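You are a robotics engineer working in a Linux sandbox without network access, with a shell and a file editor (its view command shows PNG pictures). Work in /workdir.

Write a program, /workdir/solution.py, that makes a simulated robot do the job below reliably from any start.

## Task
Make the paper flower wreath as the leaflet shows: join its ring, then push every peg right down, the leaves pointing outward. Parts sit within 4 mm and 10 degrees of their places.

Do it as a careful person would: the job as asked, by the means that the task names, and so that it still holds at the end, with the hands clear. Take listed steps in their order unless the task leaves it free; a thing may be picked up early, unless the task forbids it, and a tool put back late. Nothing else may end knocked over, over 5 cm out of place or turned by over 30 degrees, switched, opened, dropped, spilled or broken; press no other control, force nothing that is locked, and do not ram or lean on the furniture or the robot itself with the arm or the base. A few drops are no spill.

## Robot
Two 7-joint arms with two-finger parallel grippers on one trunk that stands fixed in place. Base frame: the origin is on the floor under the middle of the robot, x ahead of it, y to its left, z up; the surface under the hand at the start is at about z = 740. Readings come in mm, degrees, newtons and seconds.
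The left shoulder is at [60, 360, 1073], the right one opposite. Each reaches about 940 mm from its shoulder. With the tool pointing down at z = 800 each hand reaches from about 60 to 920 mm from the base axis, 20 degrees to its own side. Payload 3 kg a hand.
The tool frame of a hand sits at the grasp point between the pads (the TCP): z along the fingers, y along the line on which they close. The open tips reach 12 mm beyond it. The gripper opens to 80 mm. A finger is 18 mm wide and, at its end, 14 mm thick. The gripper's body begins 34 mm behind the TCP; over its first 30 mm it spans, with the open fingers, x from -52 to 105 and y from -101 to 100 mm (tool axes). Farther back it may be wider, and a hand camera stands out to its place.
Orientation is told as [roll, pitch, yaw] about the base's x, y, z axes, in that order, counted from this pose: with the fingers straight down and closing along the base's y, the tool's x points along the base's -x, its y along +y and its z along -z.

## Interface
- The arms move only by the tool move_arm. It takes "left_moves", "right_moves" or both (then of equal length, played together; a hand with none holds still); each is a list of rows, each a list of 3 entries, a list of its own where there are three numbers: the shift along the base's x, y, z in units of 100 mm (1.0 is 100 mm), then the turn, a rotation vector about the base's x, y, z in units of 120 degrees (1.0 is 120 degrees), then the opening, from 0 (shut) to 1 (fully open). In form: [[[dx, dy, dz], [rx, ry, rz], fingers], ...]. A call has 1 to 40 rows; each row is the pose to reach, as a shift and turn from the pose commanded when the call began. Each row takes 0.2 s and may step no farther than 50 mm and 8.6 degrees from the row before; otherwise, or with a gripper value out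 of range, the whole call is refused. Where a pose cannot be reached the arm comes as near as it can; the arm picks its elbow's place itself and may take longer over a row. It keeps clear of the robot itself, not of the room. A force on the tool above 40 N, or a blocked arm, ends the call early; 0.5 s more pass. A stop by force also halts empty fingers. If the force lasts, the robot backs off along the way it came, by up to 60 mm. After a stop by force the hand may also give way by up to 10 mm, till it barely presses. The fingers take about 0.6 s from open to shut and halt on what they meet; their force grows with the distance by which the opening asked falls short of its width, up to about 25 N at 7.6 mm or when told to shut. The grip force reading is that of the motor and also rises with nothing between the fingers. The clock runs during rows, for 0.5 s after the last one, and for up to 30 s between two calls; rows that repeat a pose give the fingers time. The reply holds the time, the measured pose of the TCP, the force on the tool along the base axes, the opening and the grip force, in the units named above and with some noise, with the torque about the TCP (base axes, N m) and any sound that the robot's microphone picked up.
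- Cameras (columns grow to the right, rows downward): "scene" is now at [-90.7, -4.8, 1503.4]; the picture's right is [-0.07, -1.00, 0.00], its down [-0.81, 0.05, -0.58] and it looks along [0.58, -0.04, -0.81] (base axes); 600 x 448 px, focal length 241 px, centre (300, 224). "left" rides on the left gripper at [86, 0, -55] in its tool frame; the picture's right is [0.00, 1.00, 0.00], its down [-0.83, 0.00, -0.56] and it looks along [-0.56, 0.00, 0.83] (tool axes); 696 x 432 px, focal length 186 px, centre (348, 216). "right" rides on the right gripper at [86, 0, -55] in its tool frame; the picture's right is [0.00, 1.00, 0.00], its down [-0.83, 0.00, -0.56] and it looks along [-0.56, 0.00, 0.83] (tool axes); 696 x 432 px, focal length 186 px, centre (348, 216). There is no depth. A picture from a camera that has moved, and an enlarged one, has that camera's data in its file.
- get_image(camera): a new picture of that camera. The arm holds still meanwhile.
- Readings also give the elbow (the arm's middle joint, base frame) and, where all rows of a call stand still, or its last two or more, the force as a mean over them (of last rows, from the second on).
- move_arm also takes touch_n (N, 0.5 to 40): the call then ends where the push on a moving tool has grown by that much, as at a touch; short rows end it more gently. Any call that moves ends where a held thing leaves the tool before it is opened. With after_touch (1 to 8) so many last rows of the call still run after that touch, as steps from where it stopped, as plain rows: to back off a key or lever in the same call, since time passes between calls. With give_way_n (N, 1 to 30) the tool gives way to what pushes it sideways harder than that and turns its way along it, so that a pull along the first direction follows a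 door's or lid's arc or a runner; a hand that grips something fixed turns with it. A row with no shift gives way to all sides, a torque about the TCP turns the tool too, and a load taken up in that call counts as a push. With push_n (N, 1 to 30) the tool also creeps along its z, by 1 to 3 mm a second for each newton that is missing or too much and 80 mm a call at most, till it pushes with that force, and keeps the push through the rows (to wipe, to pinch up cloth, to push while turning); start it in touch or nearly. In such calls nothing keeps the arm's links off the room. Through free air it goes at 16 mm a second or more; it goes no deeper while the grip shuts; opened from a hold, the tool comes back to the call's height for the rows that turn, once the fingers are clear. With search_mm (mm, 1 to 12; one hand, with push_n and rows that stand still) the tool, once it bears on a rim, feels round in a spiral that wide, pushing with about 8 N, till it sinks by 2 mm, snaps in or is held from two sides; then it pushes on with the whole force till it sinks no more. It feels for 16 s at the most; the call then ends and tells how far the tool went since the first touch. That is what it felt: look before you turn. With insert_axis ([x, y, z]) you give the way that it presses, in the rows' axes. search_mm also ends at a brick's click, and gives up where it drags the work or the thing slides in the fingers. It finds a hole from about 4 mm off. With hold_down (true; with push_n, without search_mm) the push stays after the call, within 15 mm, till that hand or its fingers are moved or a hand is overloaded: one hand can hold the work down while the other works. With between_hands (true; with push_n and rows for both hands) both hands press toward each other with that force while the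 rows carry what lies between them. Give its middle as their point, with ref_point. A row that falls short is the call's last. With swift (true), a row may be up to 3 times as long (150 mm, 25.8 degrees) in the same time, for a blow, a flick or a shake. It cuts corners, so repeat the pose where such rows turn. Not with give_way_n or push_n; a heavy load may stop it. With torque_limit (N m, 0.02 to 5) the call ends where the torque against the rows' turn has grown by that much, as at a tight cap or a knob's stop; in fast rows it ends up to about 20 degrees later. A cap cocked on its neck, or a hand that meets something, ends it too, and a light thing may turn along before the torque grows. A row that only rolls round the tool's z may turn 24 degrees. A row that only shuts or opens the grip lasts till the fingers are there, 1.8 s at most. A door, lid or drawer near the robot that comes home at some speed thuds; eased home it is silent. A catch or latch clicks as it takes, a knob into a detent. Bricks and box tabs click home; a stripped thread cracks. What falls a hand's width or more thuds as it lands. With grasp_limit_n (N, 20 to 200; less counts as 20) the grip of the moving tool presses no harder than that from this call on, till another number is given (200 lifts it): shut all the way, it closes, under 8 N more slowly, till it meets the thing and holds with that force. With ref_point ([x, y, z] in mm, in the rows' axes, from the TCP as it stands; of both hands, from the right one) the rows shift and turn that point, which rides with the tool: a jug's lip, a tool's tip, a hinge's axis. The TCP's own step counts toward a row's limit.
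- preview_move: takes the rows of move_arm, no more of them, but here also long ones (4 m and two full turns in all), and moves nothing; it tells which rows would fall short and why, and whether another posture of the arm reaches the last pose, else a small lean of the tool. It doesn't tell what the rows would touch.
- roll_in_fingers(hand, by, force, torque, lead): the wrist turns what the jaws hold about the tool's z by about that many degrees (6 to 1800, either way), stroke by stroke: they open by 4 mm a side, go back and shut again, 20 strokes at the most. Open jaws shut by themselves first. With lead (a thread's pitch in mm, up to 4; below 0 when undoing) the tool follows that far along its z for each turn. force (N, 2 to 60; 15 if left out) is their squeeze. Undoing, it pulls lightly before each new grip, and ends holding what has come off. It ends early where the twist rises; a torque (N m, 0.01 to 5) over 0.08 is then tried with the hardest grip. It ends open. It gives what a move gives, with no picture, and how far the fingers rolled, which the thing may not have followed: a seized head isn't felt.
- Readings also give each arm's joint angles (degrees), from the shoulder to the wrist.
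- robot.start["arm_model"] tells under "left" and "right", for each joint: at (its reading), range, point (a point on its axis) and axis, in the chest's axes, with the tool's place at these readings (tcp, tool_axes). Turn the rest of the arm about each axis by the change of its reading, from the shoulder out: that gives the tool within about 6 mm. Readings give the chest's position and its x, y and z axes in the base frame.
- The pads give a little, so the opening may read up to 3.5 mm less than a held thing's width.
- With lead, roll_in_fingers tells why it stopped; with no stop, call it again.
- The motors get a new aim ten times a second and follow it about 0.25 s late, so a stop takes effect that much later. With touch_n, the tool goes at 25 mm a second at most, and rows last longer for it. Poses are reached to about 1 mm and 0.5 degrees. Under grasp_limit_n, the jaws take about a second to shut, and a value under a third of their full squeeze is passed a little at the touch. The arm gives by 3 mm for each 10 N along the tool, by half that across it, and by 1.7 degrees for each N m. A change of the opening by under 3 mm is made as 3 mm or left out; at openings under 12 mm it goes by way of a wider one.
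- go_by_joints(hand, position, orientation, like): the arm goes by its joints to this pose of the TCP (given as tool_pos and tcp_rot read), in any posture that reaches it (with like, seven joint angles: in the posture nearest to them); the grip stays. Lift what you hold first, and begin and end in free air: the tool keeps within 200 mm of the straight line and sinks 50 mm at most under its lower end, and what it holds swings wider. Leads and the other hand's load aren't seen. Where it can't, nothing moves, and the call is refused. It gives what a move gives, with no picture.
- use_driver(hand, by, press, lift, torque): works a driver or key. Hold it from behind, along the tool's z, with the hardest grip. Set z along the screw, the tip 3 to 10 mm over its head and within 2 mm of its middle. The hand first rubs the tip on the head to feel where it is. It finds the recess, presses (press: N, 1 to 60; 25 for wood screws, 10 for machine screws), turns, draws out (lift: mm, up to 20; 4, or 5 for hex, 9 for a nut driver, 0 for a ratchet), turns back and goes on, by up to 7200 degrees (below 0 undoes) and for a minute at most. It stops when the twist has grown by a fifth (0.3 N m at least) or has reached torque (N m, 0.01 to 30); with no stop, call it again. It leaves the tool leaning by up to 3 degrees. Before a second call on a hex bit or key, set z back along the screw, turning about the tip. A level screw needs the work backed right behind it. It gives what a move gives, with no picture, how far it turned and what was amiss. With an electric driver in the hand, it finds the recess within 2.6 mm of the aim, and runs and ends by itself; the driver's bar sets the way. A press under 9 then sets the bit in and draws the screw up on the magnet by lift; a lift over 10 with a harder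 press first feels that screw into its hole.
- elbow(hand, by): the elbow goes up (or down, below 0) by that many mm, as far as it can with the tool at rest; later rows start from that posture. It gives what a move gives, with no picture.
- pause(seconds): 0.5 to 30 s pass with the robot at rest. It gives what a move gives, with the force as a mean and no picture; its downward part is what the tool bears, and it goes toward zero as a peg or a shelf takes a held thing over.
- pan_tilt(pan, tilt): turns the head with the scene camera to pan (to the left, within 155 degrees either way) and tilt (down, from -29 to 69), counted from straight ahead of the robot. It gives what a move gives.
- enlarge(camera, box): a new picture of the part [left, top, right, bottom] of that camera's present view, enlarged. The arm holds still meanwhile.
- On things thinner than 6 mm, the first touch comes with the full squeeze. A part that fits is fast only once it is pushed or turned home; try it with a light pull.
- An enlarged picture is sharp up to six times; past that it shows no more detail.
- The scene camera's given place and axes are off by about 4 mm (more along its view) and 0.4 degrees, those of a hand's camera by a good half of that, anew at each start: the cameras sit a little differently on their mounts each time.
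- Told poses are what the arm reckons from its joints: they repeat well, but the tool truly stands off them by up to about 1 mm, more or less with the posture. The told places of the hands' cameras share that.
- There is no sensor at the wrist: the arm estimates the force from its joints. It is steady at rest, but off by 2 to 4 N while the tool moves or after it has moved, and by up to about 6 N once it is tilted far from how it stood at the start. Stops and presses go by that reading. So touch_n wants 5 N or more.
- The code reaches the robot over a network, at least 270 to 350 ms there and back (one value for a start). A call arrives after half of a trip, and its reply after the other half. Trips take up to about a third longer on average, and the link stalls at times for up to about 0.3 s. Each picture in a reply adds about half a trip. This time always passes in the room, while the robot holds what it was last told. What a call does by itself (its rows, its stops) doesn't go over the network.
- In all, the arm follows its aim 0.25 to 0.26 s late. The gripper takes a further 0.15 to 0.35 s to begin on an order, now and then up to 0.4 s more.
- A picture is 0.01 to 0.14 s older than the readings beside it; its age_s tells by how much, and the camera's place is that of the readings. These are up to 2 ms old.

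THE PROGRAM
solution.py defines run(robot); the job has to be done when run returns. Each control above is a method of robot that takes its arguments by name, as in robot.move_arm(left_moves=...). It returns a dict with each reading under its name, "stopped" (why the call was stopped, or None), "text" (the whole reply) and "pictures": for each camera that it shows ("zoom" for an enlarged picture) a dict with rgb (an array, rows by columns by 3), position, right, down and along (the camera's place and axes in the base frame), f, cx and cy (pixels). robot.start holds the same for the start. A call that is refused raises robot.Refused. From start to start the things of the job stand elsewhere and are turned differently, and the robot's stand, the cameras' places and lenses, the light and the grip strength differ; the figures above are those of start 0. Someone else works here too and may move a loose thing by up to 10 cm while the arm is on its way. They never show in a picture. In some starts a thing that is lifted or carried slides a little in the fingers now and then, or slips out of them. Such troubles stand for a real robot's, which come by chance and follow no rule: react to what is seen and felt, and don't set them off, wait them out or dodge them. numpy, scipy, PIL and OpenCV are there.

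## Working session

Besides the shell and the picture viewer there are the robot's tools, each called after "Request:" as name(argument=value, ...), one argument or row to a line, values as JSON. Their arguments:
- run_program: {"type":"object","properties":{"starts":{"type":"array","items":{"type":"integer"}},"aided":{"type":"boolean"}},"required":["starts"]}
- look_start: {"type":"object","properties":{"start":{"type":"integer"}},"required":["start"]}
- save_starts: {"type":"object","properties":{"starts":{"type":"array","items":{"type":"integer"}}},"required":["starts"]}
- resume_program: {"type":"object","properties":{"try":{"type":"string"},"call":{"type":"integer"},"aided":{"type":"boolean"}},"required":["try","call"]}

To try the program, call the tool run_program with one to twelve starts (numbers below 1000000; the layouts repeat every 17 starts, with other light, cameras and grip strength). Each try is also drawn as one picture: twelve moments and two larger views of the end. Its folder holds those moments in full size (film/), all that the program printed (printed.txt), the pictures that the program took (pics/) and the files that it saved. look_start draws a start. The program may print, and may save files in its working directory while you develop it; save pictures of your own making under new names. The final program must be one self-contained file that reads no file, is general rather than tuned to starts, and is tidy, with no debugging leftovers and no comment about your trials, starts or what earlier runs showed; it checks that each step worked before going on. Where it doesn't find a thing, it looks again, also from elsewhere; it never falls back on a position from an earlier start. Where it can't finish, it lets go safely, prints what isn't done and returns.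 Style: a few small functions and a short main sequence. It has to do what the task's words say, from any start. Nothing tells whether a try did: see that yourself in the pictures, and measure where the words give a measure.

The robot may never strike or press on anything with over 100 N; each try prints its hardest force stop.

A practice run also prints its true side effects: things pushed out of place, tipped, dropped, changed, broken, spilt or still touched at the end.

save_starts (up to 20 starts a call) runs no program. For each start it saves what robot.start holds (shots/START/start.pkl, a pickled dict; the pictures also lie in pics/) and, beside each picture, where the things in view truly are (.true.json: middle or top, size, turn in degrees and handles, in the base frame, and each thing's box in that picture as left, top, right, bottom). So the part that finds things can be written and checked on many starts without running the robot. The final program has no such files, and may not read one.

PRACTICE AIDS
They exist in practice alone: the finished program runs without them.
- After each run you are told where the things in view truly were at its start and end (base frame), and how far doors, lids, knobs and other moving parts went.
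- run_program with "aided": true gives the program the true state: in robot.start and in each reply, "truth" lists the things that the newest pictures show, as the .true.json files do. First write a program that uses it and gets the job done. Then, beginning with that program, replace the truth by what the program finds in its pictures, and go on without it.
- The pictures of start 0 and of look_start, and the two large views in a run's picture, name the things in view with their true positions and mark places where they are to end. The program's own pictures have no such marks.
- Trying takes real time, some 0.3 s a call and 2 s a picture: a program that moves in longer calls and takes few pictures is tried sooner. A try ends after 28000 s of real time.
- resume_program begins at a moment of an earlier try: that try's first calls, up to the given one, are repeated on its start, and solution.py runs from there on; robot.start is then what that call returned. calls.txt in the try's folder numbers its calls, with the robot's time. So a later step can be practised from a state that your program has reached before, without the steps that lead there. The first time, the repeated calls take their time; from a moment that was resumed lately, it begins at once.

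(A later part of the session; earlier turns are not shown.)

Request:
run_program(
  starts=[200,201,202,203,204,205,206,207,208,209],
)

```text
start 200: the program ran to its end; ended at 506 s after 306 calls; force stops 0; side effects: none; picture: runs/029_start200/film.png
truly, at the start (base frame, mm): wreath arc middle [325.0, -320.0, 758.0], turned -90.0 degrees; wreath arc middle [400.0, -320.0, 758.0], turned -90.0 degrees; wreath arc middle [475.0, -320.0, 758.0], turned -90.0 degrees; leaf sprig middle [611.0, 287.0, 758.0], turned -74.0 degrees; leaf sprig middle [607.0, 184.0, 758.0], turned 111.0 degrees; leaf sprig middle [624.0, -239.0, 753.0], turned 176.0 degrees; leaf sprig middle [603.0, -391.0, 753.0], turned -145.0 degrees; paper zinnia middle [302.0, 354.0, 771.0], turned -33.0 degrees; paper marigold middle [325.0, 262.0, 772.0], turned -90.0 degrees; paper zinnia middle [403.0, 340.0, 772.0], turned -90.0 degrees; paper marigold middle [342.0, 127.0, 771.0], turned 0.0 degrees; paper zinnia middle [321.0, 50.0, 771.0], turned -12.0 degrees; paper marigold middle [403.0, 262.0, 772.0], turned -90.0 degrees; paper zinnia middle [481.0, 262.0, 772.0], turned -90.0 degrees; paper marigold middle [490.0, 99.0, 771.0], turned 100.0 degrees; ribbon bow middle [494.0, 415.0, 750.0], turned -170.0 degrees
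truly, at the end (base frame, mm): wreath arc middle [450.0, -101.0, 758.0], turned 180.0 degrees; wreath arc middle [378.0, -19.0, 758.0], turned 89.0 degrees; wreath arc middle [460.0, 54.0, 758.0], turned 0.0 degrees; leaf sprig middle [611.0, 287.0, 758.0], turned -74.0 degrees; leaf sprig middle [607.0, 184.0, 758.0], turned 111.0 degrees; leaf sprig middle [624.0, -239.0, 753.0], turned 176.0 degrees; leaf sprig middle [603.0, -391.0, 753.0], turned -145.0 degrees; paper zinnia middle [302.0, 354.0, 771.0], turned -33.0 degrees; paper marigold middle [325.0, 262.0, 772.0], turned -90.0 degrees; paper zinnia middle [403.0, 340.0, 772.0], turned -90.0 degrees; paper marigold middle [342.0, 127.0, 771.0], turned 0.0 degrees; paper zinnia middle [549.0, 160.0, 771.0], turned -179.0 degrees; paper marigold middle [403.0, 262.0, 772.0], turned -90.0 degrees; paper zinnia middle [481.0, 262.0, 772.0], turned -90.0 degrees; paper marigold middle [330.0, -176.0, 766.0], turned 125.0 degrees; ribbon bow middle [494.0, 415.0, 750.0], turned -170.0 degrees
Trying again: dropped on purpose.
Trying again: dropped on purpose.
Trying again: the arc is not where it was.
Trying again: dropped on purpose.
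The wreath is done.

start 201: the program ran to its end; ended at 370 s after 231 calls; force stops 0; side effects: none; picture: runs/029_start201/film.png
truly, at the start (base frame, mm): wreath arc middle [425.0, -169.0, 758.0], turned -90.0 degrees; wreath arc middle [500.0, -169.0, 758.0], turned -90.0 degrees; wreath arc middle [575.0, -169.0, 758.0], turned -90.0 degrees; leaf sprig middle [644.0, 503.0, 760.0], turned 62.0 degrees; leaf sprig middle [758.0, 380.0, 749.0], turned -2.0 degrees; leaf sprig middle [712.0, -61.0, 753.0], turned 125.0 degrees; leaf sprig middle [697.0, -245.0, 758.0], turned 85.0 degrees; paper zinnia middle [425.0, 490.0, 772.0], turned -90.0 degrees; paper marigold middle [425.0, 412.0, 772.0], turned -90.0 degrees; paper zinnia middle [503.0, 490.0, 772.0], turned -90.0 degrees; paper marigold middle [460.0, 275.0, 771.0], turned -38.0 degrees; paper zinnia middle [506.0, 45.0, 771.0], turned 146.0 degrees; paper marigold middle [503.0, 412.0, 772.0], turned -90.0 degrees; paper zinnia middle [581.0, 412.0, 772.0], turned -90.0 degrees; paper marigold middle [612.0, 345.0, 766.0], turned -29.0 degrees; ribbon bow middle [581.0, 490.0, 767.0], turned -90.0 degrees
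truly, at the end (base frame, mm): wreath arc middle [551.0, 47.0, 758.0], turned -180.0 degrees; wreath arc middle [478.0, 130.0, 758.0], turned 90.0 degrees; wreath arc middle [560.0, 203.0, 758.0], turned 0.0 degrees; leaf sprig middle [644.0, 503.0, 760.0], turned 62.0 degrees; leaf sprig middle [758.0, 380.0, 749.0], turned -2.0 degrees; leaf sprig middle [712.0, -61.0, 753.0], turned 125.0 degrees; leaf sprig middle [697.0, -245.0, 758.0], turned 85.0 degrees; paper zinnia middle [425.0, 490.0, 772.0], turned -90.0 degrees; paper marigold middle [425.0, 412.0, 772.0], turned -90.0 degrees; paper zinnia middle [503.0, 490.0, 772.0], turned -90.0 degrees; paper marigold middle [460.0, 275.0, 771.0], turned -38.0 degrees; paper zinnia middle [670.0, 290.0, 771.0], turned 86.0 degrees; paper marigold middle [503.0, 412.0, 772.0], turned -90.0 degrees; paper zinnia middle [581.0, 412.0, 772.0], turned -90.0 degrees; paper marigold middle [612.0, 345.0, 766.0], turned -29.0 degrees; ribbon bow middle [581.0, 490.0, 767.0], turned -90.0 degrees
Trying again: dropped on purpose.
Trying again: dropped on purpose.
Trying again: dropped on purpose.
The wreath is done.

start 202: the program ran to its end; ended at 610 s after 351 calls; force stops 0; side effects: none; picture: runs/029_start202/film.png
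truly, at the start (base frame, mm): wreath arc middle [376.0, -219.0, 758.0], turned -90.0 degrees; wreath arc middle [451.0, -219.0, 758.0], turned -90.0 degrees; wreath arc middle [525.0, -219.0, 758.0], turned -90.0 degrees; leaf sprig middle [667.0, 423.0, 758.0], turned -86.0 degrees; leaf sprig middle [617.0, 324.0, 764.0], turned 3.0 degrees; leaf sprig middle [662.0, -173.0, 754.0], turned 43.0 degrees; leaf sprig middle [622.0, -280.0, 765.0], turned -90.0 degrees; paper zinnia middle [375.0, 440.0, 772.0], turned -90.0 degrees; paper marigold middle [375.0, 362.0, 772.0], turned -90.0 degrees; paper zinnia middle [453.0, 440.0, 772.0], turned -90.0 degrees; paper marigold middle [373.0, 150.0, 771.0], turned 169.0 degrees; paper zinnia middle [397.0, 67.0, 771.0], turned 155.0 degrees; paper marigold middle [453.0, 362.0, 772.0], turned -90.0 degrees; paper zinnia middle [531.0, 362.0, 772.0], turned -90.0 degrees; paper marigold middle [416.0, 250.0, 771.0], turned -24.0 degrees; ribbon bow middle [561.0, 437.0, 759.0], turned -86.0 degrees
truly, at the end (base frame, mm): wreath arc middle [500.0, -2.0, 758.0], turned 180.0 degrees; wreath arc middle [428.0, 80.0, 758.0], turned 89.0 degrees; wreath arc middle [511.0, 153.0, 758.0], turned -1.0 degrees; leaf sprig middle [667.0, 423.0, 758.0], turned -86.0 degrees; leaf sprig middle [617.0, 325.0, 764.0], turned 3.0 degrees; leaf sprig middle [662.0, -173.0, 754.0], turned 43.0 degrees; leaf sprig middle [622.0, -280.0, 765.0], turned -90.0 degrees; paper zinnia middle [375.0, 440.0, 772.0], turned -90.0 degrees; paper marigold middle [375.0, 362.0, 772.0], turned -90.0 degrees; paper zinnia middle [453.0, 440.0, 772.0], turned -90.0 degrees; paper marigold middle [401.0, -111.0, 766.0], turned -171.0 degrees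; paper zinnia middle [613.0, 249.0, 771.0], turned 89.0 degrees; paper marigold middle [453.0, 362.0, 772.0], turned -90.0 degrees; paper zinnia middle [531.0, 362.0, 772.0], turned -90.0 degrees; paper marigold middle [412.0, 251.0, 766.0], turned -20.0 degrees; ribbon bow middle [561.0, 437.0, 759.0], turned -86.0 degrees
Trying again: the fingers missed the marigold.
Trying again: the fingers met something beside the marigold.
Trying again: dropped on purpose.
Trying again: dropped on purpose.
Trying again: dropped on purpose.
Trying again: the right hand did not get to [484.  -7. 792.].
The wreath is done.

start 203: the program ran to its end; ended at 1500 s after 1214 calls; force stops 0; side effects: none; picture: runs/029_start203/film.png
truly, at the start (base frame, mm): wreath arc middle [426.0, -319.0, 758.0], turned -90.0 degrees; wreath arc middle [501.0, -319.0, 758.0], turned -90.0 degrees; wreath arc middle [576.0, -319.0, 758.0], turned -90.0 degrees; leaf sprig middle [672.0, 358.0, 764.0], turned -110.0 degrees; leaf sprig middle [681.0, 136.0, 758.0], turned -123.0 degrees; leaf sprig middle [675.0, -212.0, 764.0], turned -100.0 degrees; leaf sprig middle [715.0, -413.0, 756.0], turned -81.0 degrees; paper zinnia middle [402.0, 330.0, 771.0], turned -17.0 degrees; paper marigold middle [425.0, 262.0, 772.0], turned -90.0 degrees; paper zinnia middle [503.0, 340.0, 772.0], turned -90.0 degrees; paper marigold middle [438.0, 151.0, 771.0], turned 149.0 degrees; paper zinnia middle [477.0, 70.0, 771.0], turned 80.0 degrees; paper marigold middle [503.0, 262.0, 772.0], turned -90.0 degrees; paper zinnia middle [581.0, 262.0, 772.0], turned -90.0 degrees; paper marigold middle [581.0, 184.0, 772.0], turned -90.0 degrees; ribbon bow middle [579.0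, 374.0, 766.0], turned -148.0 degrees
truly, at the end (base frame, mm): wreath arc middle [416.0, -100.0, 758.0], turned 5.0 degrees; wreath arc middle [565.0, 57.0, 758.0], turned -3.0 degrees; wreath arc middle [612.0, -358.0, 758.0], turned -93.0 degrees; leaf sprig middle [672.0, 358.0, 764.0], turned -110.0 degrees; leaf sprig middle [681.0, 136.0, 758.0], turned -123.0 degrees; leaf sprig middle [675.0, -211.0, 764.0], turned -100.0 degrees; leaf sprig middle [715.0, -413.0, 756.0], turned -81.0 degrees; paper zinnia middle [402.0, 330.0, 771.0], turned -17.0 degrees; paper marigold middle [425.0, 262.0, 772.0], turned -90.0 degrees; paper zinnia middle [503.0, 340.0, 772.0], turned -90.0 degrees; paper marigold middle [438.0, 151.0, 771.0], turned 149.0 degrees; paper zinnia middle [445.0, -207.0, 766.0], turned -31.0 degrees; paper marigold middle [503.0, 262.0, 772.0], turned -90.0 degrees; paper zinnia middle [581.0, 262.0, 772.0], turned -90.0 degrees; paper marigold middle [581.0, 184.0, 772.0], turned -90.0 degrees; ribbon bow middle [579.0, 374.0, 766.0], turned -148.0 degrees
Trying again: the fingers met something beside the arc.
Trying again: dropped on purpose.
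Trying again: the joint did not go together.
Trying again: no way to take the arc.
Trying again: the joint did not go together.
Trying again: the joint did not go together.
Trying again: no way to take the arc.
Trying again: the joint did not go together.
Trying again: the joint did not go together.
Not in place: arc, arc, sprig

start 204: the program ran to its end; ended at 438 s after 258 calls; force stops 0; side effects: none; picture: runs/029_start204/film.png
truly, at the start (base frame, mm): wreath arc middle [326.0, -319.0, 758.0], turned -90.0 degrees; wreath arc middle [401.0, -319.0, 758.0], turned -90.0 degrees; wreath arc middle [476.0, -319.0, 758.0], turned -90.0 degrees; leaf sprig middle [570.0, 356.0, 764.0], turned 101.0 degrees; leaf sprig middle [659.0, 308.0, 749.0], turned 176.0 degrees; leaf sprig middle [621.0, -183.0, 754.0], turned -25.0 degrees; leaf sprig middle [580.0, -438.0, 754.0], turned -175.0 degrees; paper zinnia middle [325.0, 340.0, 772.0], turned -90.0 degrees; paper marigold middle [325.0, 262.0, 772.0], turned -90.0 degrees; paper zinnia middle [403.0, 340.0, 772.0], turned -90.0 degrees; paper marigold middle [325.0, 184.0, 772.0], turned -90.0 degrees; paper zinnia middle [403.0, 184.0, 772.0], turned -90.0 degrees; paper marigold middle [403.0, 262.0, 772.0], turned -90.0 degrees; paper zinnia middle [481.0, 262.0, 772.0], turned -90.0 degrees; paper marigold middle [300.0, 71.0, 771.0], turned -49.0 degrees; ribbon bow middle [487.0, 381.0, 766.0], turned -107.0 degrees
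truly, at the end (base frame, mm): wreath arc middle [453.0, -105.0, 758.0], turned -179.0 degrees; wreath arc middle [461.0, 51.0, 758.0], turned 0.0 degrees; wreath arc middle [379.0, -23.0, 758.0], turned 91.0 degrees; leaf sprig middle [570.0, 356.0, 764.0], turned 101.0 degrees; leaf sprig middle [659.0, 308.0, 749.0], turned 176.0 degrees; leaf sprig middle [621.0, -183.0, 754.0], turned -25.0 degrees; leaf sprig middle [580.0, -438.0, 754.0], turned -175.0 degrees; paper zinnia middle [325.0, 340.0, 772.0], turned -90.0 degrees; paper marigold middle [325.0, 262.0, 772.0], turned -90.0 degrees; paper zinnia middle [403.0, 340.0, 772.0], turned -90.0 degrees; paper marigold middle [325.0, 184.0, 772.0], turned -90.0 degrees; paper zinnia middle [403.0, 184.0, 772.0], turned -90.0 degrees; paper marigold middle [403.0, 262.0, 772.0], turned -90.0 degrees; paper zinnia middle [481.0, 262.0, 772.0], turned -90.0 degrees; paper marigold middle [300.0, 71.0, 771.0], turned -49.0 degrees; ribbon bow middle [487.0, 381.0, 766.0], turned -107.0 degrees
Trying again: dropped on purpose.
Trying again: the fingers met something beside the arc.
Trying again: dropped on purpose.
Trying again: dropped on purpose.
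The wreath is done.

start 205: the program ran to its end; ended at 328 s after 193 calls; force stops 0; side effects: none; picture: runs/029_start205/film.png
truly, at the start (base frame, mm): wreath arc middle [325.0, -320.0, 758.0], turned -90.0 degrees; wreath arc middle [400.0, -320.0, 758.0], turned -90.0 degrees; wreath arc middle [475.0, -320.0, 758.0], turned -90.0 degrees; leaf sprig middle [560.0, 324.0, 764.0], turned 57.0 degrees; leaf sprig middle [739.0, 342.0, 749.0], turned 8.0 degrees; leaf sprig middle [619.0, -237.0, 760.0], turned 177.0 degrees; leaf sprig middle [590.0, -404.0, 758.0], turned -158.0 degrees; paper zinnia middle [295.0, 373.0, 766.0], turned -157.0 degrees; paper marigold middle [325.0, 262.0, 772.0], turned -90.0 degrees; paper zinnia middle [403.0, 340.0, 772.0], turned -90.0 degrees; paper marigold middle [351.0, 168.0, 771.0], turned 148.0 degrees; paper zinnia middle [297.0, 75.0, 771.0], turned 35.0 degrees; paper marigold middle [403.0, 262.0, 772.0], turned -90.0 degrees; paper zinnia middle [481.0, 262.0, 772.0], turned -90.0 degrees; paper marigold middle [443.0, 166.0, 771.0], turned -136.0 degrees; ribbon bow middle [481.0, 340.0, 767.0], turned -90.0 degrees
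truly, at the end (base frame, mm): wreath arc middle [450.0, -102.0, 758.0], turned 180.0 degrees; wreath arc middle [378.0, -19.0, 758.0], turned 89.0 degrees; wreath arc middle [460.0, 53.0, 758.0], turned 0.0 degrees; leaf sprig middle [560.0, 324.0, 764.0], turned 57.0 degrees; leaf sprig middle [739.0, 342.0, 749.0], turned 8.0 degrees; leaf sprig middle [619.0, -237.0, 760.0], turned 177.0 degrees; leaf sprig middle [590.0, -404.0, 758.0], turned -158.0 degrees; paper zinnia middle [295.0, 373.0, 766.0], turned -157.0 degrees; paper marigold middle [325.0, 262.0, 772.0], turned -90.0 degrees; paper zinnia middle [403.0, 340.0, 772.0], turned -90.0 degrees; paper marigold middle [351.0, 168.0, 771.0], turned 148.0 degrees; paper zinnia middle [297.0, 75.0, 771.0], turned 35.0 degrees; paper marigold middle [403.0, 262.0, 772.0], turned -90.0 degrees; paper zinnia middle [481.0, 262.0, 772.0], turned -90.0 degrees; paper marigold middle [443.0, 166.0, 771.0], turned -136.0 degrees; ribbon bow middle [481.0, 340.0, 767.0], turned -90.0 degrees
Trying again: dropped on purpose.
Trying again: dropped on purpose.
Trying again: dropped on purpose.
The wreath is done.

start 206: the program ran to its end; ended at 401 s after 258 calls; force stops 0; side effects: none; picture: runs/029_start206/film.png
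truly, at the start (base frame, mm): wreath arc middle [325.0, -170.0, 758.0], turned -90.0 degrees; wreath arc middle [400.0, -170.0, 758.0], turned -90.0 degrees; wreath arc middle [475.0, -170.0, 758.0], turned -90.0 degrees; leaf sprig middle [580.0, 441.0, 758.0], turned 21.0 degrees; leaf sprig middle [788.0, 394.0, 749.0], turned 60.0 degrees; leaf sprig middle [621.0, -101.0, 753.0], turned 113.0 degrees; leaf sprig middle [609.0, -232.0, 758.0], turned 75.0 degrees; paper zinnia middle [325.0, 490.0, 772.0], turned -90.0 degrees; paper marigold middle [325.0, 412.0, 772.0], turned -90.0 degrees; paper zinnia middle [403.0, 490.0, 772.0], turned -90.0 degrees; paper marigold middle [311.0, 34.0, 771.0], turned 41.0 degrees; paper zinnia middle [294.0, 169.0, 771.0], turned 76.0 degrees; paper marigold middle [403.0, 412.0, 772.0], turned -90.0 degrees; paper zinnia middle [316.0, 279.0, 771.0], turned -115.0 degrees; paper marigold middle [441.0, 338.0, 771.0], turned 26.0 degrees; ribbon bow middle [480.0, 529.0, 766.0], turned -16.0 degrees
truly, at the end (base frame, mm): wreath arc middle [450.0, 50.0, 758.0], turned 179.0 degrees; wreath arc middle [461.0, 204.0, 758.0], turned -1.0 degrees; wreath arc middle [378.0, 133.0, 758.0], turned 89.0 degrees; leaf sprig middle [580.0, 441.0, 758.0], turned 21.0 degrees; leaf sprig middle [788.0, 394.0, 749.0], turned 60.0 degrees; leaf sprig middle [621.0, -101.0, 753.0], turned 112.0 degrees; leaf sprig middle [609.0, -232.0, 758.0], turned 75.0 degrees; paper zinnia middle [325.0, 490.0, 772.0], turned -90.0 degrees; paper marigold middle [325.0, 412.0, 772.0], turned -90.0 degrees; paper zinnia middle [403.0, 490.0, 772.0], turned -90.0 degrees; paper marigold middle [300.0, 47.0, 766.0], turned 41.0 degrees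; paper zinnia middle [294.0, 169.0, 771.0], turned 76.0 degrees; paper marigold middle [403.0, 412.0, 772.0], turned -90.0 degrees; paper zinnia middle [316.0, 279.0, 771.0], turned -115.0 degrees; paper marigold middle [441.0, 338.0, 771.0], turned 26.0 degrees; ribbon bow middle [480.0, 529.0, 766.0], turned -16.0 degrees
Trying again: dropped on purpose.
Trying again: dropped on purpose.
Trying again: dropped on purpose.
The wreath is done.

start 207: the program ran to its end; ended at 528 s after 314 calls; force stops 0; side effects: none; picture: runs/029_start207/film.png
truly, at the start (base frame, mm): wreath arc middle [376.0, -269.0, 758.0], turned -90.0 degrees; wreath arc middle [451.0, -269.0, 758.0], turned -90.0 degrees; wreath arc middle [526.0, -269.0, 758.0], turned -90.0 degrees; leaf sprig middle [693.0, 346.0, 749.0], turned 84.0 degrees; leaf sprig middle [672.0, 232.0, 753.0], turned 114.0 degrees; leaf sprig middle [619.0, -187.0, 764.0], turned -11.0 degrees; leaf sprig middle [654.0, -316.0, 761.0], turned 167.0 degrees; paper zinnia middle [377.0, 487.0, 762.0], turned -141.0 degrees; paper marigold middle [355.0, 322.0, 771.0], turned -54.0 degrees; paper zinnia middle [453.0, 390.0, 772.0], turned -90.0 degrees; paper marigold middle [417.0, 28.0, 771.0], turned -132.0 degrees; paper zinnia middle [392.0, 142.0, 771.0], turned 128.0 degrees; paper marigold middle [453.0, 312.0, 772.0], turned -90.0 degrees; paper zinnia middle [531.0, 312.0, 772.0], turned -90.0 degrees; paper marigold middle [531.0, 234.0, 772.0], turned -90.0 degrees; ribbon bow middle [375.0, 234.0, 768.0], turned -67.0 degrees
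truly, at the end (base frame, mm): wreath arc middle [428.0, 32.0, 758.0], turned 89.0 degrees; wreath arc middle [511.0, 103.0, 758.0], turned -1.0 degrees; wreath arc middle [501.0, -51.0, 758.0], turned 179.0 degrees; leaf sprig middle [693.0, 346.0, 749.0], turned 84.0 degrees; leaf sprig middle [672.0, 232.0, 753.0], turned 114.0 degrees; leaf sprig middle [619.0, -187.0, 764.0], turned -11.0 degrees; leaf sprig middle [654.0, -316.0, 761.0], turned 167.0 degrees; paper zinnia middle [377.0, 487.0, 762.0], turned -141.0 degrees; paper marigold middle [355.0, 322.0, 771.0], turned -54.0 degrees; paper zinnia middle [453.0, 390.0, 772.0], turned -90.0 degrees; paper marigold middle [382.0, -152.0, 766.0], turned 112.0 degrees; paper zinnia middle [614.0, 189.0, 771.0], turned 98.0 degrees; paper marigold middle [453.0, 312.0, 772.0], turned -90.0 degrees; paper zinnia middle [531.0, 312.0, 772.0], turned -90.0 degrees; paper marigold middle [531.0, 234.0, 772.0], turned -90.0 degrees; ribbon bow middle [375.0, 234.0, 768.0], turned -68.0 degrees
Trying again: dropped on purpose.
Trying again: dropped on purpose.
Trying again: the fingers met something beside the arc.
Trying again: dropped on purpose.
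The wreath is done.

start 208: the program ran to its end; ended at 422 s after 250 calls; force stops 0; side effects: none; picture: runs/029_start208/film.png
truly, at the start (base frame, mm): wreath arc middle [425.0, -270.0, 758.0], turned -90.0 degrees; wreath arc middle [500.0, -270.0, 758.0], turned -90.0 degrees; wreath arc middle [575.0, -270.0, 758.0], turned -90.0 degrees; leaf sprig middle [707.0, 415.0, 764.0], turned 159.0 degrees; leaf sprig middle [712.0, 285.0, 755.0], turned 58.0 degrees; leaf sprig middle [677.0, -159.0, 760.0], turned 162.0 degrees; leaf sprig middle [672.0, -330.0, 765.0], turned -90.0 degrees; paper zinnia middle [425.0, 390.0, 772.0], turned -90.0 degrees; paper marigold middle [425.0, 312.0, 772.0], turned -90.0 degrees; paper zinnia middle [503.0, 390.0, 772.0], turned -90.0 degrees; paper marigold middle [389.0, 222.0, 771.0], turned -66.0 degrees; paper zinnia middle [469.0, 200.0, 771.0], turned 78.0 degrees; paper marigold middle [503.0, 312.0, 772.0], turned -90.0 degrees; paper zinnia middle [404.0, 89.0, 771.0], turned -157.0 degrees; paper marigold middle [581.0, 234.0, 772.0], turned -90.0 degrees; ribbon bow middle [607.0, 385.0, 765.0], turned -159.0 degrees
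truly, at the end (base frame, mm): wreath arc middle [478.0, 31.0, 758.0], turned 89.0 degrees; wreath arc middle [560.0, 104.0, 758.0], turned -1.0 degrees; wreath arc middle [550.0, -51.0, 758.0], turned 180.0 degrees; leaf sprig middle [701.0, 414.0, 757.0], turned 157.0 degrees; leaf sprig middle [712.0, 285.0, 755.0], turned 58.0 degrees; leaf sprig middle [679.0, -153.0, 758.0], turned 162.0 degrees; leaf sprig middle [672.0, -330.0, 765.0], turned -90.0 degrees; paper zinnia middle [425.0, 390.0, 772.0], turned -90.0 degrees; paper marigold middle [425.0, 312.0, 772.0], turned -90.0 degrees; paper zinnia middle [503.0, 390.0, 772.0], turned -90.0 degrees; paper marigold middle [389.0, 222.0, 771.0], turned -66.0 degrees; paper zinnia middle [469.0, 200.0, 771.0], turned 78.0 degrees; paper marigold middle [503.0, 312.0, 772.0], turned -90.0 degrees; paper zinnia middle [404.0, 89.0, 771.0], turned -157.0 degrees; paper marigold middle [581.0, 234.0, 772.0], turned -90.0 degrees; ribbon bow middle [607.0, 385.0, 765.0], turned -159.0 degrees
Trying again: dropped on purpose.
Trying again: the arc is not where it was.
Trying again: dropped on purpose.
Trying again: dropped on purpose.
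The wreath is done.

start 209: the program ran to its end; ended at 524 s after 305 calls; force stops 0; side effects: none; picture: runs/029_start209/film.png
truly, at the start (base frame, mm): wreath arc middle [326.0, -269.0, 758.0], turned -90.0 degrees; wreath arc middle [401.0, -269.0, 758.0], turned -90.0 degrees; wreath arc middle [476.0, -269.0, 758.0], turned -90.0 degrees; leaf sprig middle [568.0, 337.0, 758.0], turned -161.0 degrees; leaf sprig middle [573.0, 242.0, 758.0], turned -176.0 degrees; leaf sprig middle [624.0, -212.0, 754.0], turned -58.0 degrees; leaf sprig middle [632.0, -317.0, 754.0], turned -3.0 degrees; paper zinnia middle [325.0, 390.0, 772.0], turned -90.0 degrees; paper marigold middle [325.0, 312.0, 772.0], turned -90.0 degrees; paper zinnia middle [403.0, 390.0, 772.0], turned -90.0 degrees; paper marigold middle [409.0, -86.0, 771.0], turned -53.0 degrees; paper zinnia middle [372.0, 63.0, 771.0], turned -102.0 degrees; paper marigold middle [403.0, 312.0, 772.0], turned -90.0 degrees; paper zinnia middle [481.0, 312.0, 772.0], turned -90.0 degrees; paper marigold middle [304.0, 160.0, 771.0], turned 14.0 degrees; ribbon bow middle [481.0, 390.0, 767.0], turned -90.0 degrees
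truly, at the end (base frame, mm): wreath arc middle [450.0, -52.0, 758.0], turned 179.0 degrees; wreath arc middle [378.0, 31.0, 758.0], turned 89.0 degrees; wreath arc middle [461.0, 103.0, 758.0], turned 0.0 degrees; leaf sprig middle [568.0, 337.0, 758.0], turned -161.0 degrees; leaf sprig middle [573.0, 242.0, 758.0], turned -176.0 degrees; leaf sprig middle [624.0, -212.0, 754.0], turned -58.0 degrees; leaf sprig middle [632.0, -317.0, 754.0], turned -3.0 degrees; paper zinnia middle [325.0, 390.0, 772.0], turned -90.0 degrees; paper marigold middle [325.0, 312.0, 772.0], turned -90.0 degrees; paper zinnia middle [403.0, 390.0, 772.0], turned -90.0 degrees; paper marigold middle [332.0, -132.0, 766.0], turned 102.0 degrees; paper zinnia middle [534.0, 183.0, 771.0], turned -177.0 degrees; paper marigold middle [403.0, 312.0, 772.0], turned -90.0 degrees; paper zinnia middle [481.0, 312.0, 772.0], turned -90.0 degrees; paper marigold middle [304.0, 160.0, 771.0], turned 14.0 degrees; ribbon bow middle [481.0, 390.0, 767.0], turned -90.0 degrees
Trying again: dropped on purpose.
Trying again: dropped on purpose.
Trying again: the arc is not where it was.
Trying again: dropped on purpose.
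The wreath is done.
```

```bash
cd /workdir; grep -v " tap " runs/029_start203/log.txt | cut -c1-130 | sed -n '3,75p'; grep " tap " runs/029_start203/log.txt | sed -n '1,30p' | cut -c1-100
```

```text
3 c27 survey 3 spr[675. 134.] spr[ 681. -214.] spr[672. 362.] spr[ 711. -415.] zin[462.  65.] zin[387. 320.] zin[489. 335.] zin[56
4 c34 fit_ring 0 [0. 0. 0. 0.]
5 c34 part left zinnia 1590.34 [476.9   70.51 748.29   0.     0.     0.  ] 0.0
6 c35 grasp 0.13 [476.9   70.51 781.29   0.     0.    -0.  ] [ 0.  0. 33.  0. -0.  0.] 46
7 c38 still 1096.93 [-0.04  0.19]
8 c40 gap 45.1 19.1 [2.7, 0.5, -0.1]
9 c42 set_down [ 443.9  -190.32  767.  ] [ 444.72 -189.53  782.52 -120.     -0.      0.  ] 0.22
10 c53 survey 3 spr[675. 134.] spr[ 681. -214.] spr[672. 362.] spr[ 711. -415.] zin[387. 320.] zin[ 432. -190.] zin[489. 335.] zin
11 c56 see_arc 158 [555.19 -25.59 766.97   0.34   0.04  -0.11]
12 c59 see_arc 154 [ 497.94 -315.9   766.05    0.18   -0.7     0.12]
13 c59 ends [-306.98 -289.25    1.73]
14 c61 SETBACK the fingers met something beside the arc stopped in row 7 (right hand): the force on the tool changed by as much as
15 c67 survey 3 spr[675. 134.] spr[ 681. -214.] spr[672. 362.] spr[ 711. -415.] zin[387. 320.] zin[ 432. -190.] zin[489. 335.] zin
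16 c70 see_arc 158 [555.11 -25.66 766.86   0.3    0.11  -0.12]
17 c73 see_arc 164 [ 422.95 -315.92  765.64    0.3    -0.74    0.19]
18 c73 ends [-365.03 -242.22    0.97]
21 c92 see_arc 140 [554.89 -24.38 766.01   0.66  -0.42  89.61]
22 c92 ends [-0.21  0.2  -0.35]
23 c97 survey 2 spr[675. 134.] spr[ 681. -214.] spr[672. 362.] spr[ 711. -415.] zin[387. 320.] zin[ 432. -190.] zin[489. 335.] zin
24 c100 see_arc 141 [554.81 -24.43 766.14   0.73  -0.38  89.64]
25 c103 see_arc 161 [ 347.78 -315.57  765.74    0.35   -0.64    0.14]
26 c103 ends [-277.6   324.13    3.78]
27 c107 DROP [ 454.9 -140.   849.3]
28 c107 SETBACK dropped on purpose None
29 c115 survey 2 spr[675. 134.] spr[ 681. -214.] spr[672. 362.] spr[ 711. -415.] zin[387. 323.] zin[489. 335.] zin[567. 260.] zin[
30 c118 see_arc 139 [554.76 -24.42 766.02   0.68  -0.42  89.64]
31 c122 see_arc 106 [403.91 -16.96 766.6   -0.09  -0.25 -72.88]
32 c122 ends [-25.41 186.63   1.1 ]
53 c310 SETBACK the joint did not go together None
54 c325 survey 2 spr[675. 134.] spr[ 681. -214.] spr[672. 362.] spr[ 711. -415.] zin[387. 320.] zin[489. 335.] zin[567. 260.] zin[
55 c328 see_arc 114 [404.95 -18.22 766.8   -0.06  -0.21 -73.29]
56 c335 part right arc 6240.08 [ 405.73  -18.98  740.83  129.38 -119.17    6.3 ] 174.28
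57 c335 SETBACK no way to take the arc None
58 c352 survey 2 spr[678. 131.] spr[ 678. -214.] spr[675. 362.] spr[ 708. -412.] zin[576. 257.] zin[390. 323.] zin[495. 335.] zin[
59 c355 see_arc 147 [555.2  -23.54 766.01   0.73  -0.35  89.21]
60 c359 see_arc 116 [404.98 -18.28 766.62   0.01  -0.22 -73.29]
61 c359 ends [-28.4  188.16   0.73]
82 c554 SETBACK the joint did not go together None
83 c580 survey 2 spr[678. 134.] spr[ 678. -214.] spr[675. 362.] spr[ 708. -412.] zin[390. 323.] zin[576. 257.] zin[495. 335.] zin[
84 c583 see_arc 147 [555.8  -22.66 766.14   0.61  -0.36  88.75]
85 c587 see_arc 112 [405.13 -19.57 766.65  -0.04  -0.26 -73.22]
86 c587 ends [-31.52 190.32   0.95]
107 c771 SETBACK the joint did not go together None
108 c798 survey 2 spr[678. 134.] spr[ 678. -214.] spr[675. 362.] spr[ 708. -412.] zin[576. 257.] zin[390. 323.] zin[495. 335.] zin
109 c801 see_arc 113 [404.7  -21.34 766.7   -0.1   -0.25 -73.23]
110 c808 part right arc 8177.48 [ 404.95  -21.74  745.69  131.83 -120.23    1.08] 178.28
111 c808 SETBACK no way to take the arc None
112 c825 survey 2 spr[678. 134.] spr[ 678. -214.] spr[675. 362.] spr[ 708. -412.] zin[576. 257.] zin[390. 323.] zin[495. 335.] zin
113 c828 see_arc 147 [556.39 -21.69 766.04   0.64  -0.36  88.32]
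114 c832 see_arc 111 [404.6  -21.4  766.69  -0.08  -0.23 -73.25]
115 c832 ends [-34.54 193.38   1.12]
136 c999 SETBACK the joint did not go together None
137 c1026 survey 2 spr[678. 134.] spr[ 678. -214.] spr[675. 362.] spr[ 708. -412.] zin[576. 257.] zin[390. 323.] zin[ 447. -208.] 
138 c1029 see_arc 148 [556.74 -21.09 766.11   0.68  -0.36  87.93]
139 c1033 see_arc 113 [404.39 -22.71 766.6   -0.09  -0.22 -72.54]
140 c1033 ends [-38.13 194.87   0.97]
161 c1187 SETBACK the joint did not go together None
162 c1214 survey 2 spr[678. 134.] spr[ 678. -214.] spr[675. 362.] spr[ 708. -412.] zin[576. 257.] zin[390. 323.] zin[ 444. -208.] 
19 c80 tap 0 102 79 [-11.47   9.91  26.29] [-0.55  0.48  0.03]
20 c86 tap 1 126 60 [-0.2   0.07 15.7 ] [-0.28  0.13 -0.07]
33 c129 tap 0 66 55 [-10.79  11.05  25.26] [ 0.39 -0.35 -0.48]
34 c133 tap 1 78 39 [-0.3  -0.12 18.05] [-0.02 -0.2  -0.47]
35 c141 tap 2 95 39 [ 0.34 -0.76 18.1 ] [-0.12 -0.11 -0.44]
36 c153 tap 3 84 39 [ 0.65 -0.06 17.95] [-0.14 -0.17 -0.39]
37 c162 tap 4 84 38 [-0.52 -0.27 17.99] [-0.09 -0.15 -0.37]
38 c170 tap 5 85 41 [-0.14 -0.36 17.89] [-0.04 -0.11 -0.31]
39 c182 tap 6 84 38 [-1.07 -0.43 17.93] [-0.04 -0.19 -0.28]
40 c194 tap 7 87 38 [-0.06 -0.34 17.96] [-0.16 -0.07 -0.31]
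41 c206 tap 8 83 40 [ 0.57  0.32 18.01] [-0.09 -0.08 -0.35]
42 c214 tap 9 79 40 [ 0.03 -0.6  18.08] [-0.18 -0.03 -0.24]
43 c226 tap 10 82 39 [ 0.38  0.06 18.06] [-0.07 -0.14 -0.3 ]
44 c230 tap 11 86 39 [ 0.04 -0.16 18.04] [-0.07 -0.12 -0.21]
45 c234 tap 12 85 39 [-0.02 -0.39 18.06] [-0.06 -0.08 -0.25]
46 c241 tap 13 81 41 [-0.41 -0.   17.94] [-0.18 -0.06 -0.23]
47 c253 tap 14 78 36 [ 0.   -0.58 17.88] [-0.05 -0.04 -0.26]
48 c264 tap 15 83 38 [ 0.06 -0.65 17.96] [-0.1  -0.02 -0.17]
49 c276 tap 16 86 39 [ 0.7  -0.71 18.09] [-0.13 -0.   -0.14]
50 c288 tap 17 91 42 [ 0.44 -0.08 17.91] [-0.13 -0.06 -0.15]
51 c300 tap 18 90 40 [ 0.59 -0.63 18.04] [-0.21 -0.03 -0.15]
52 c307 tap 19 81 38 [ 0.07 -0.22 17.94] [-0.06 -0.03 -0.14]
62 c366 tap 0 64 56 [-11.    11.13  25.73] [-0.81 -0.22 -0.36]
63 c377 tap 1 88 38 [-0.43 -0.19 17.99] [-0.43 -0.34 -0.26]
64 c385 tap 2 86 37 [ 0.11 -0.36 17.84] [-0.33 -0.31 -0.25]
65 c393 tap 3 81 36 [-0.01 -0.28 17.77] [-0.33 -0.39 -0.27]
66 c399 tap 4 90 36 [ 0.04 -0.57 17.95] [-0.25 -0.32 -0.25]
67 c411 tap 5 85 38 [ 0.54 -0.55 17.8 ] [-0.38 -0.3  -0.21]
68 c423 tap 6 82 40 [-0.25 -0.45 17.88] [-0.32 -0.28 -0.26]
69 c433 tap 7 85 39 [ 0.09 -0.6  17.87] [-0.31 -0.32 -0.27]
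```

View /workdir/runs/029_start203/film.png

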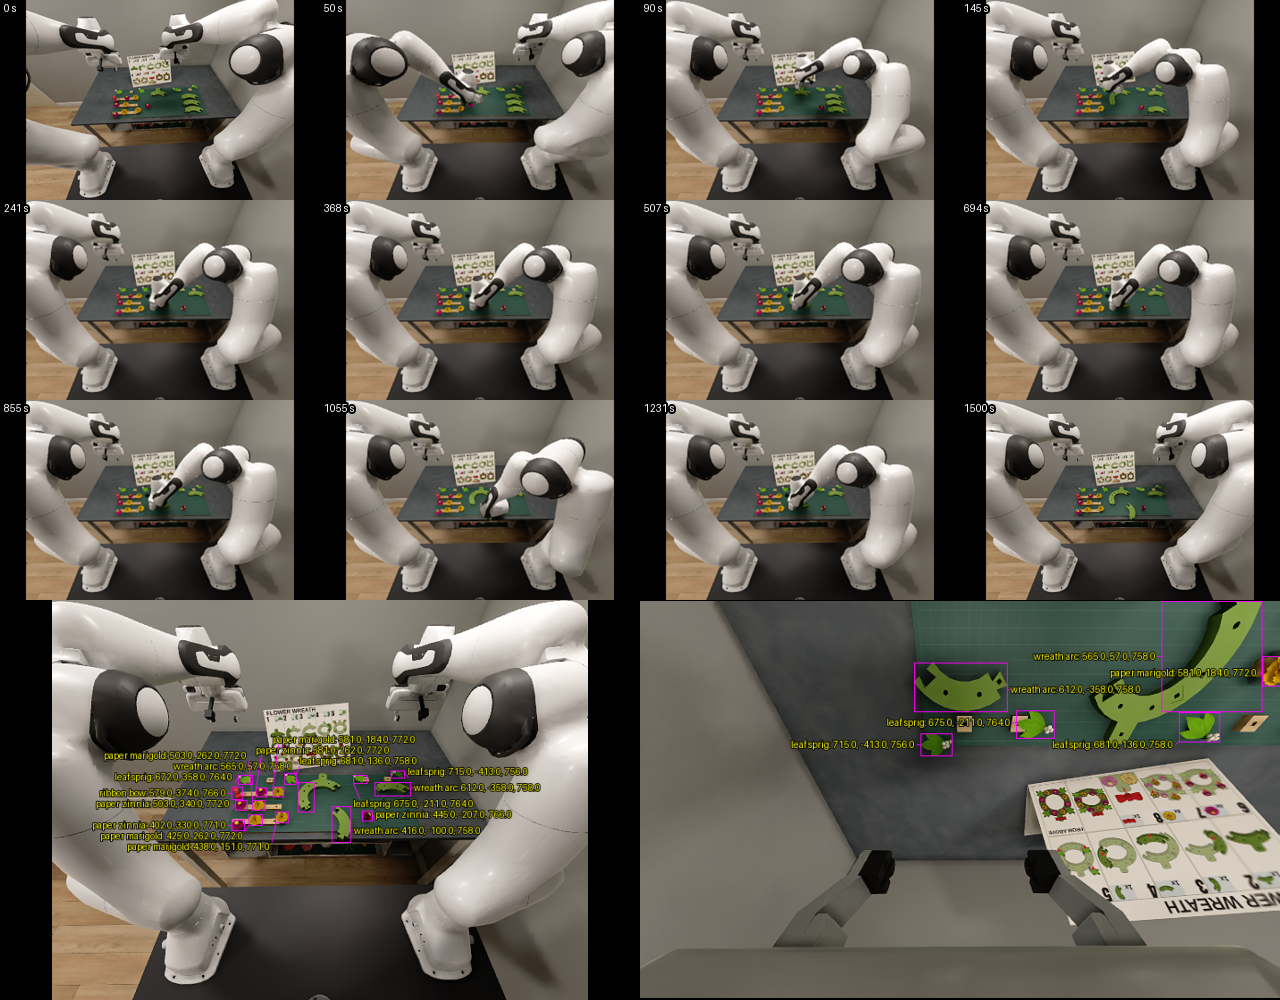

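```bash
cd /workdir; for s in 202 204 207; do grep -B4 "SETBACK the" runs/029_start$s/log.txt | cut -c1-125; done; echo; python3 - <<'E'
import glob,collections
c=collections.Counter()
for run in glob.glob('runs/02[1-9]_*'):
    try: L=[l.split() for l in open(run+'/log.txt')]
    except: continue
    T=[(i,int(l[3])) for i,l in enumerate(L) if l[2]=='tap' and len(l)>8 and l[4].isdigit() and l[5].isdigit()]
    for (i,t) in T:
        if i+1<len(L) and L[i+1][2]!='tap' and L[i+1][2]!='SETBACK': c[t]+=1
print(sorted(c.items()))
E
```

```text
11 c63 part left marigold 2229.02 [373.45 149.69 748.47   0.     0.     0.  ] 0.0
12 c64 grasp 0.02 [373.45 149.69 781.47   0.     0.    -0.  ] [ 0.  0. 33.  0. -0.  0.] 46
13 c67 still 1536.4 [-0.2   0.15]
14 c69 gap 0.0 27.5 [1.9, -0.1, 1.5]
15 c71 SETBACK the fingers missed the marigold None
--
17 c84 fit_ring 25 [-1.2   1.44  0.03  1.73]
18 c84 part left marigold 1746.31 [441.2  186.09 751.02 -25.59  40.99  11.61] 48.24
19 c85 grasp 21.54 [460.56 201.3  773.    55.93 -21.15  32.65] [-0.   -0.   33.    3.93 -9.48 44.88] 46
20 c88 still 1495.29 [-0.08  0.71]
21 c89 SETBACK the fingers met something beside the marigold stopped in row 13 (left hand): the force on the tool changed by 
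--
65 c245 see_arc 167 [504.79  76.05 766.82   0.09  -0.11  -0.2 ]
66 c250 see_arc 162 [503.77  75.43 766.67   0.59   0.16 179.35]
67 c254 see_arc 167 [471.21  35.43 766.81  -0.04  -0.25 -75.14]
68 c254 ends [44.56 34.48 -0.49] [  5.27 -28.21   0.39]
69 c258 SETBACK the right hand did not get to [484.  -7. 792.] stopped in row 5 (right hand): the held thing left the tool; t
9 c44 survey 3 spr[648. 298.] spr[576. 355.] spr[ 570. -431.] spr[ 612. -185.] zin[477. 256.] zin[399. 178.] zin[324. 334.] z
10 c47 see_arc 202 [455.33 -25.87 766.6   -0.05  -0.08   0.14]
11 c50 see_arc 187 [ 399.58 -154.88  766.6    -0.03   -0.18   53.27]
12 c50 ends [-137.17 -120.9     0.12]
13 c52 SETBACK the fingers met something beside the arc stopped in row 7 (right hand): the force on the tool changed by as mu
36 c143 survey 2 spr[662. 230.] spr[ 653. -316.] spr[ 629. -187.] spr[680. 341.] zin[605. 185.] zin[524. 308.] zin[446. 383.]
37 c146 see_arc 147 [506.86  26.2  766.09   0.16  -0.52  90.04]
38 c149 see_arc 164 [ 387.24 -193.89  766.42    0.04   -0.36   65.8 ]
39 c149 ends [-213.91  136.67    2.39]
40 c151 SETBACK the fingers met something beside the arc stopped in row 4 (right hand): the force on the tool changed by as m

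[(0, 5), (1, 89), (2, 13), (3, 4), (4, 2), (5, 1)]
```

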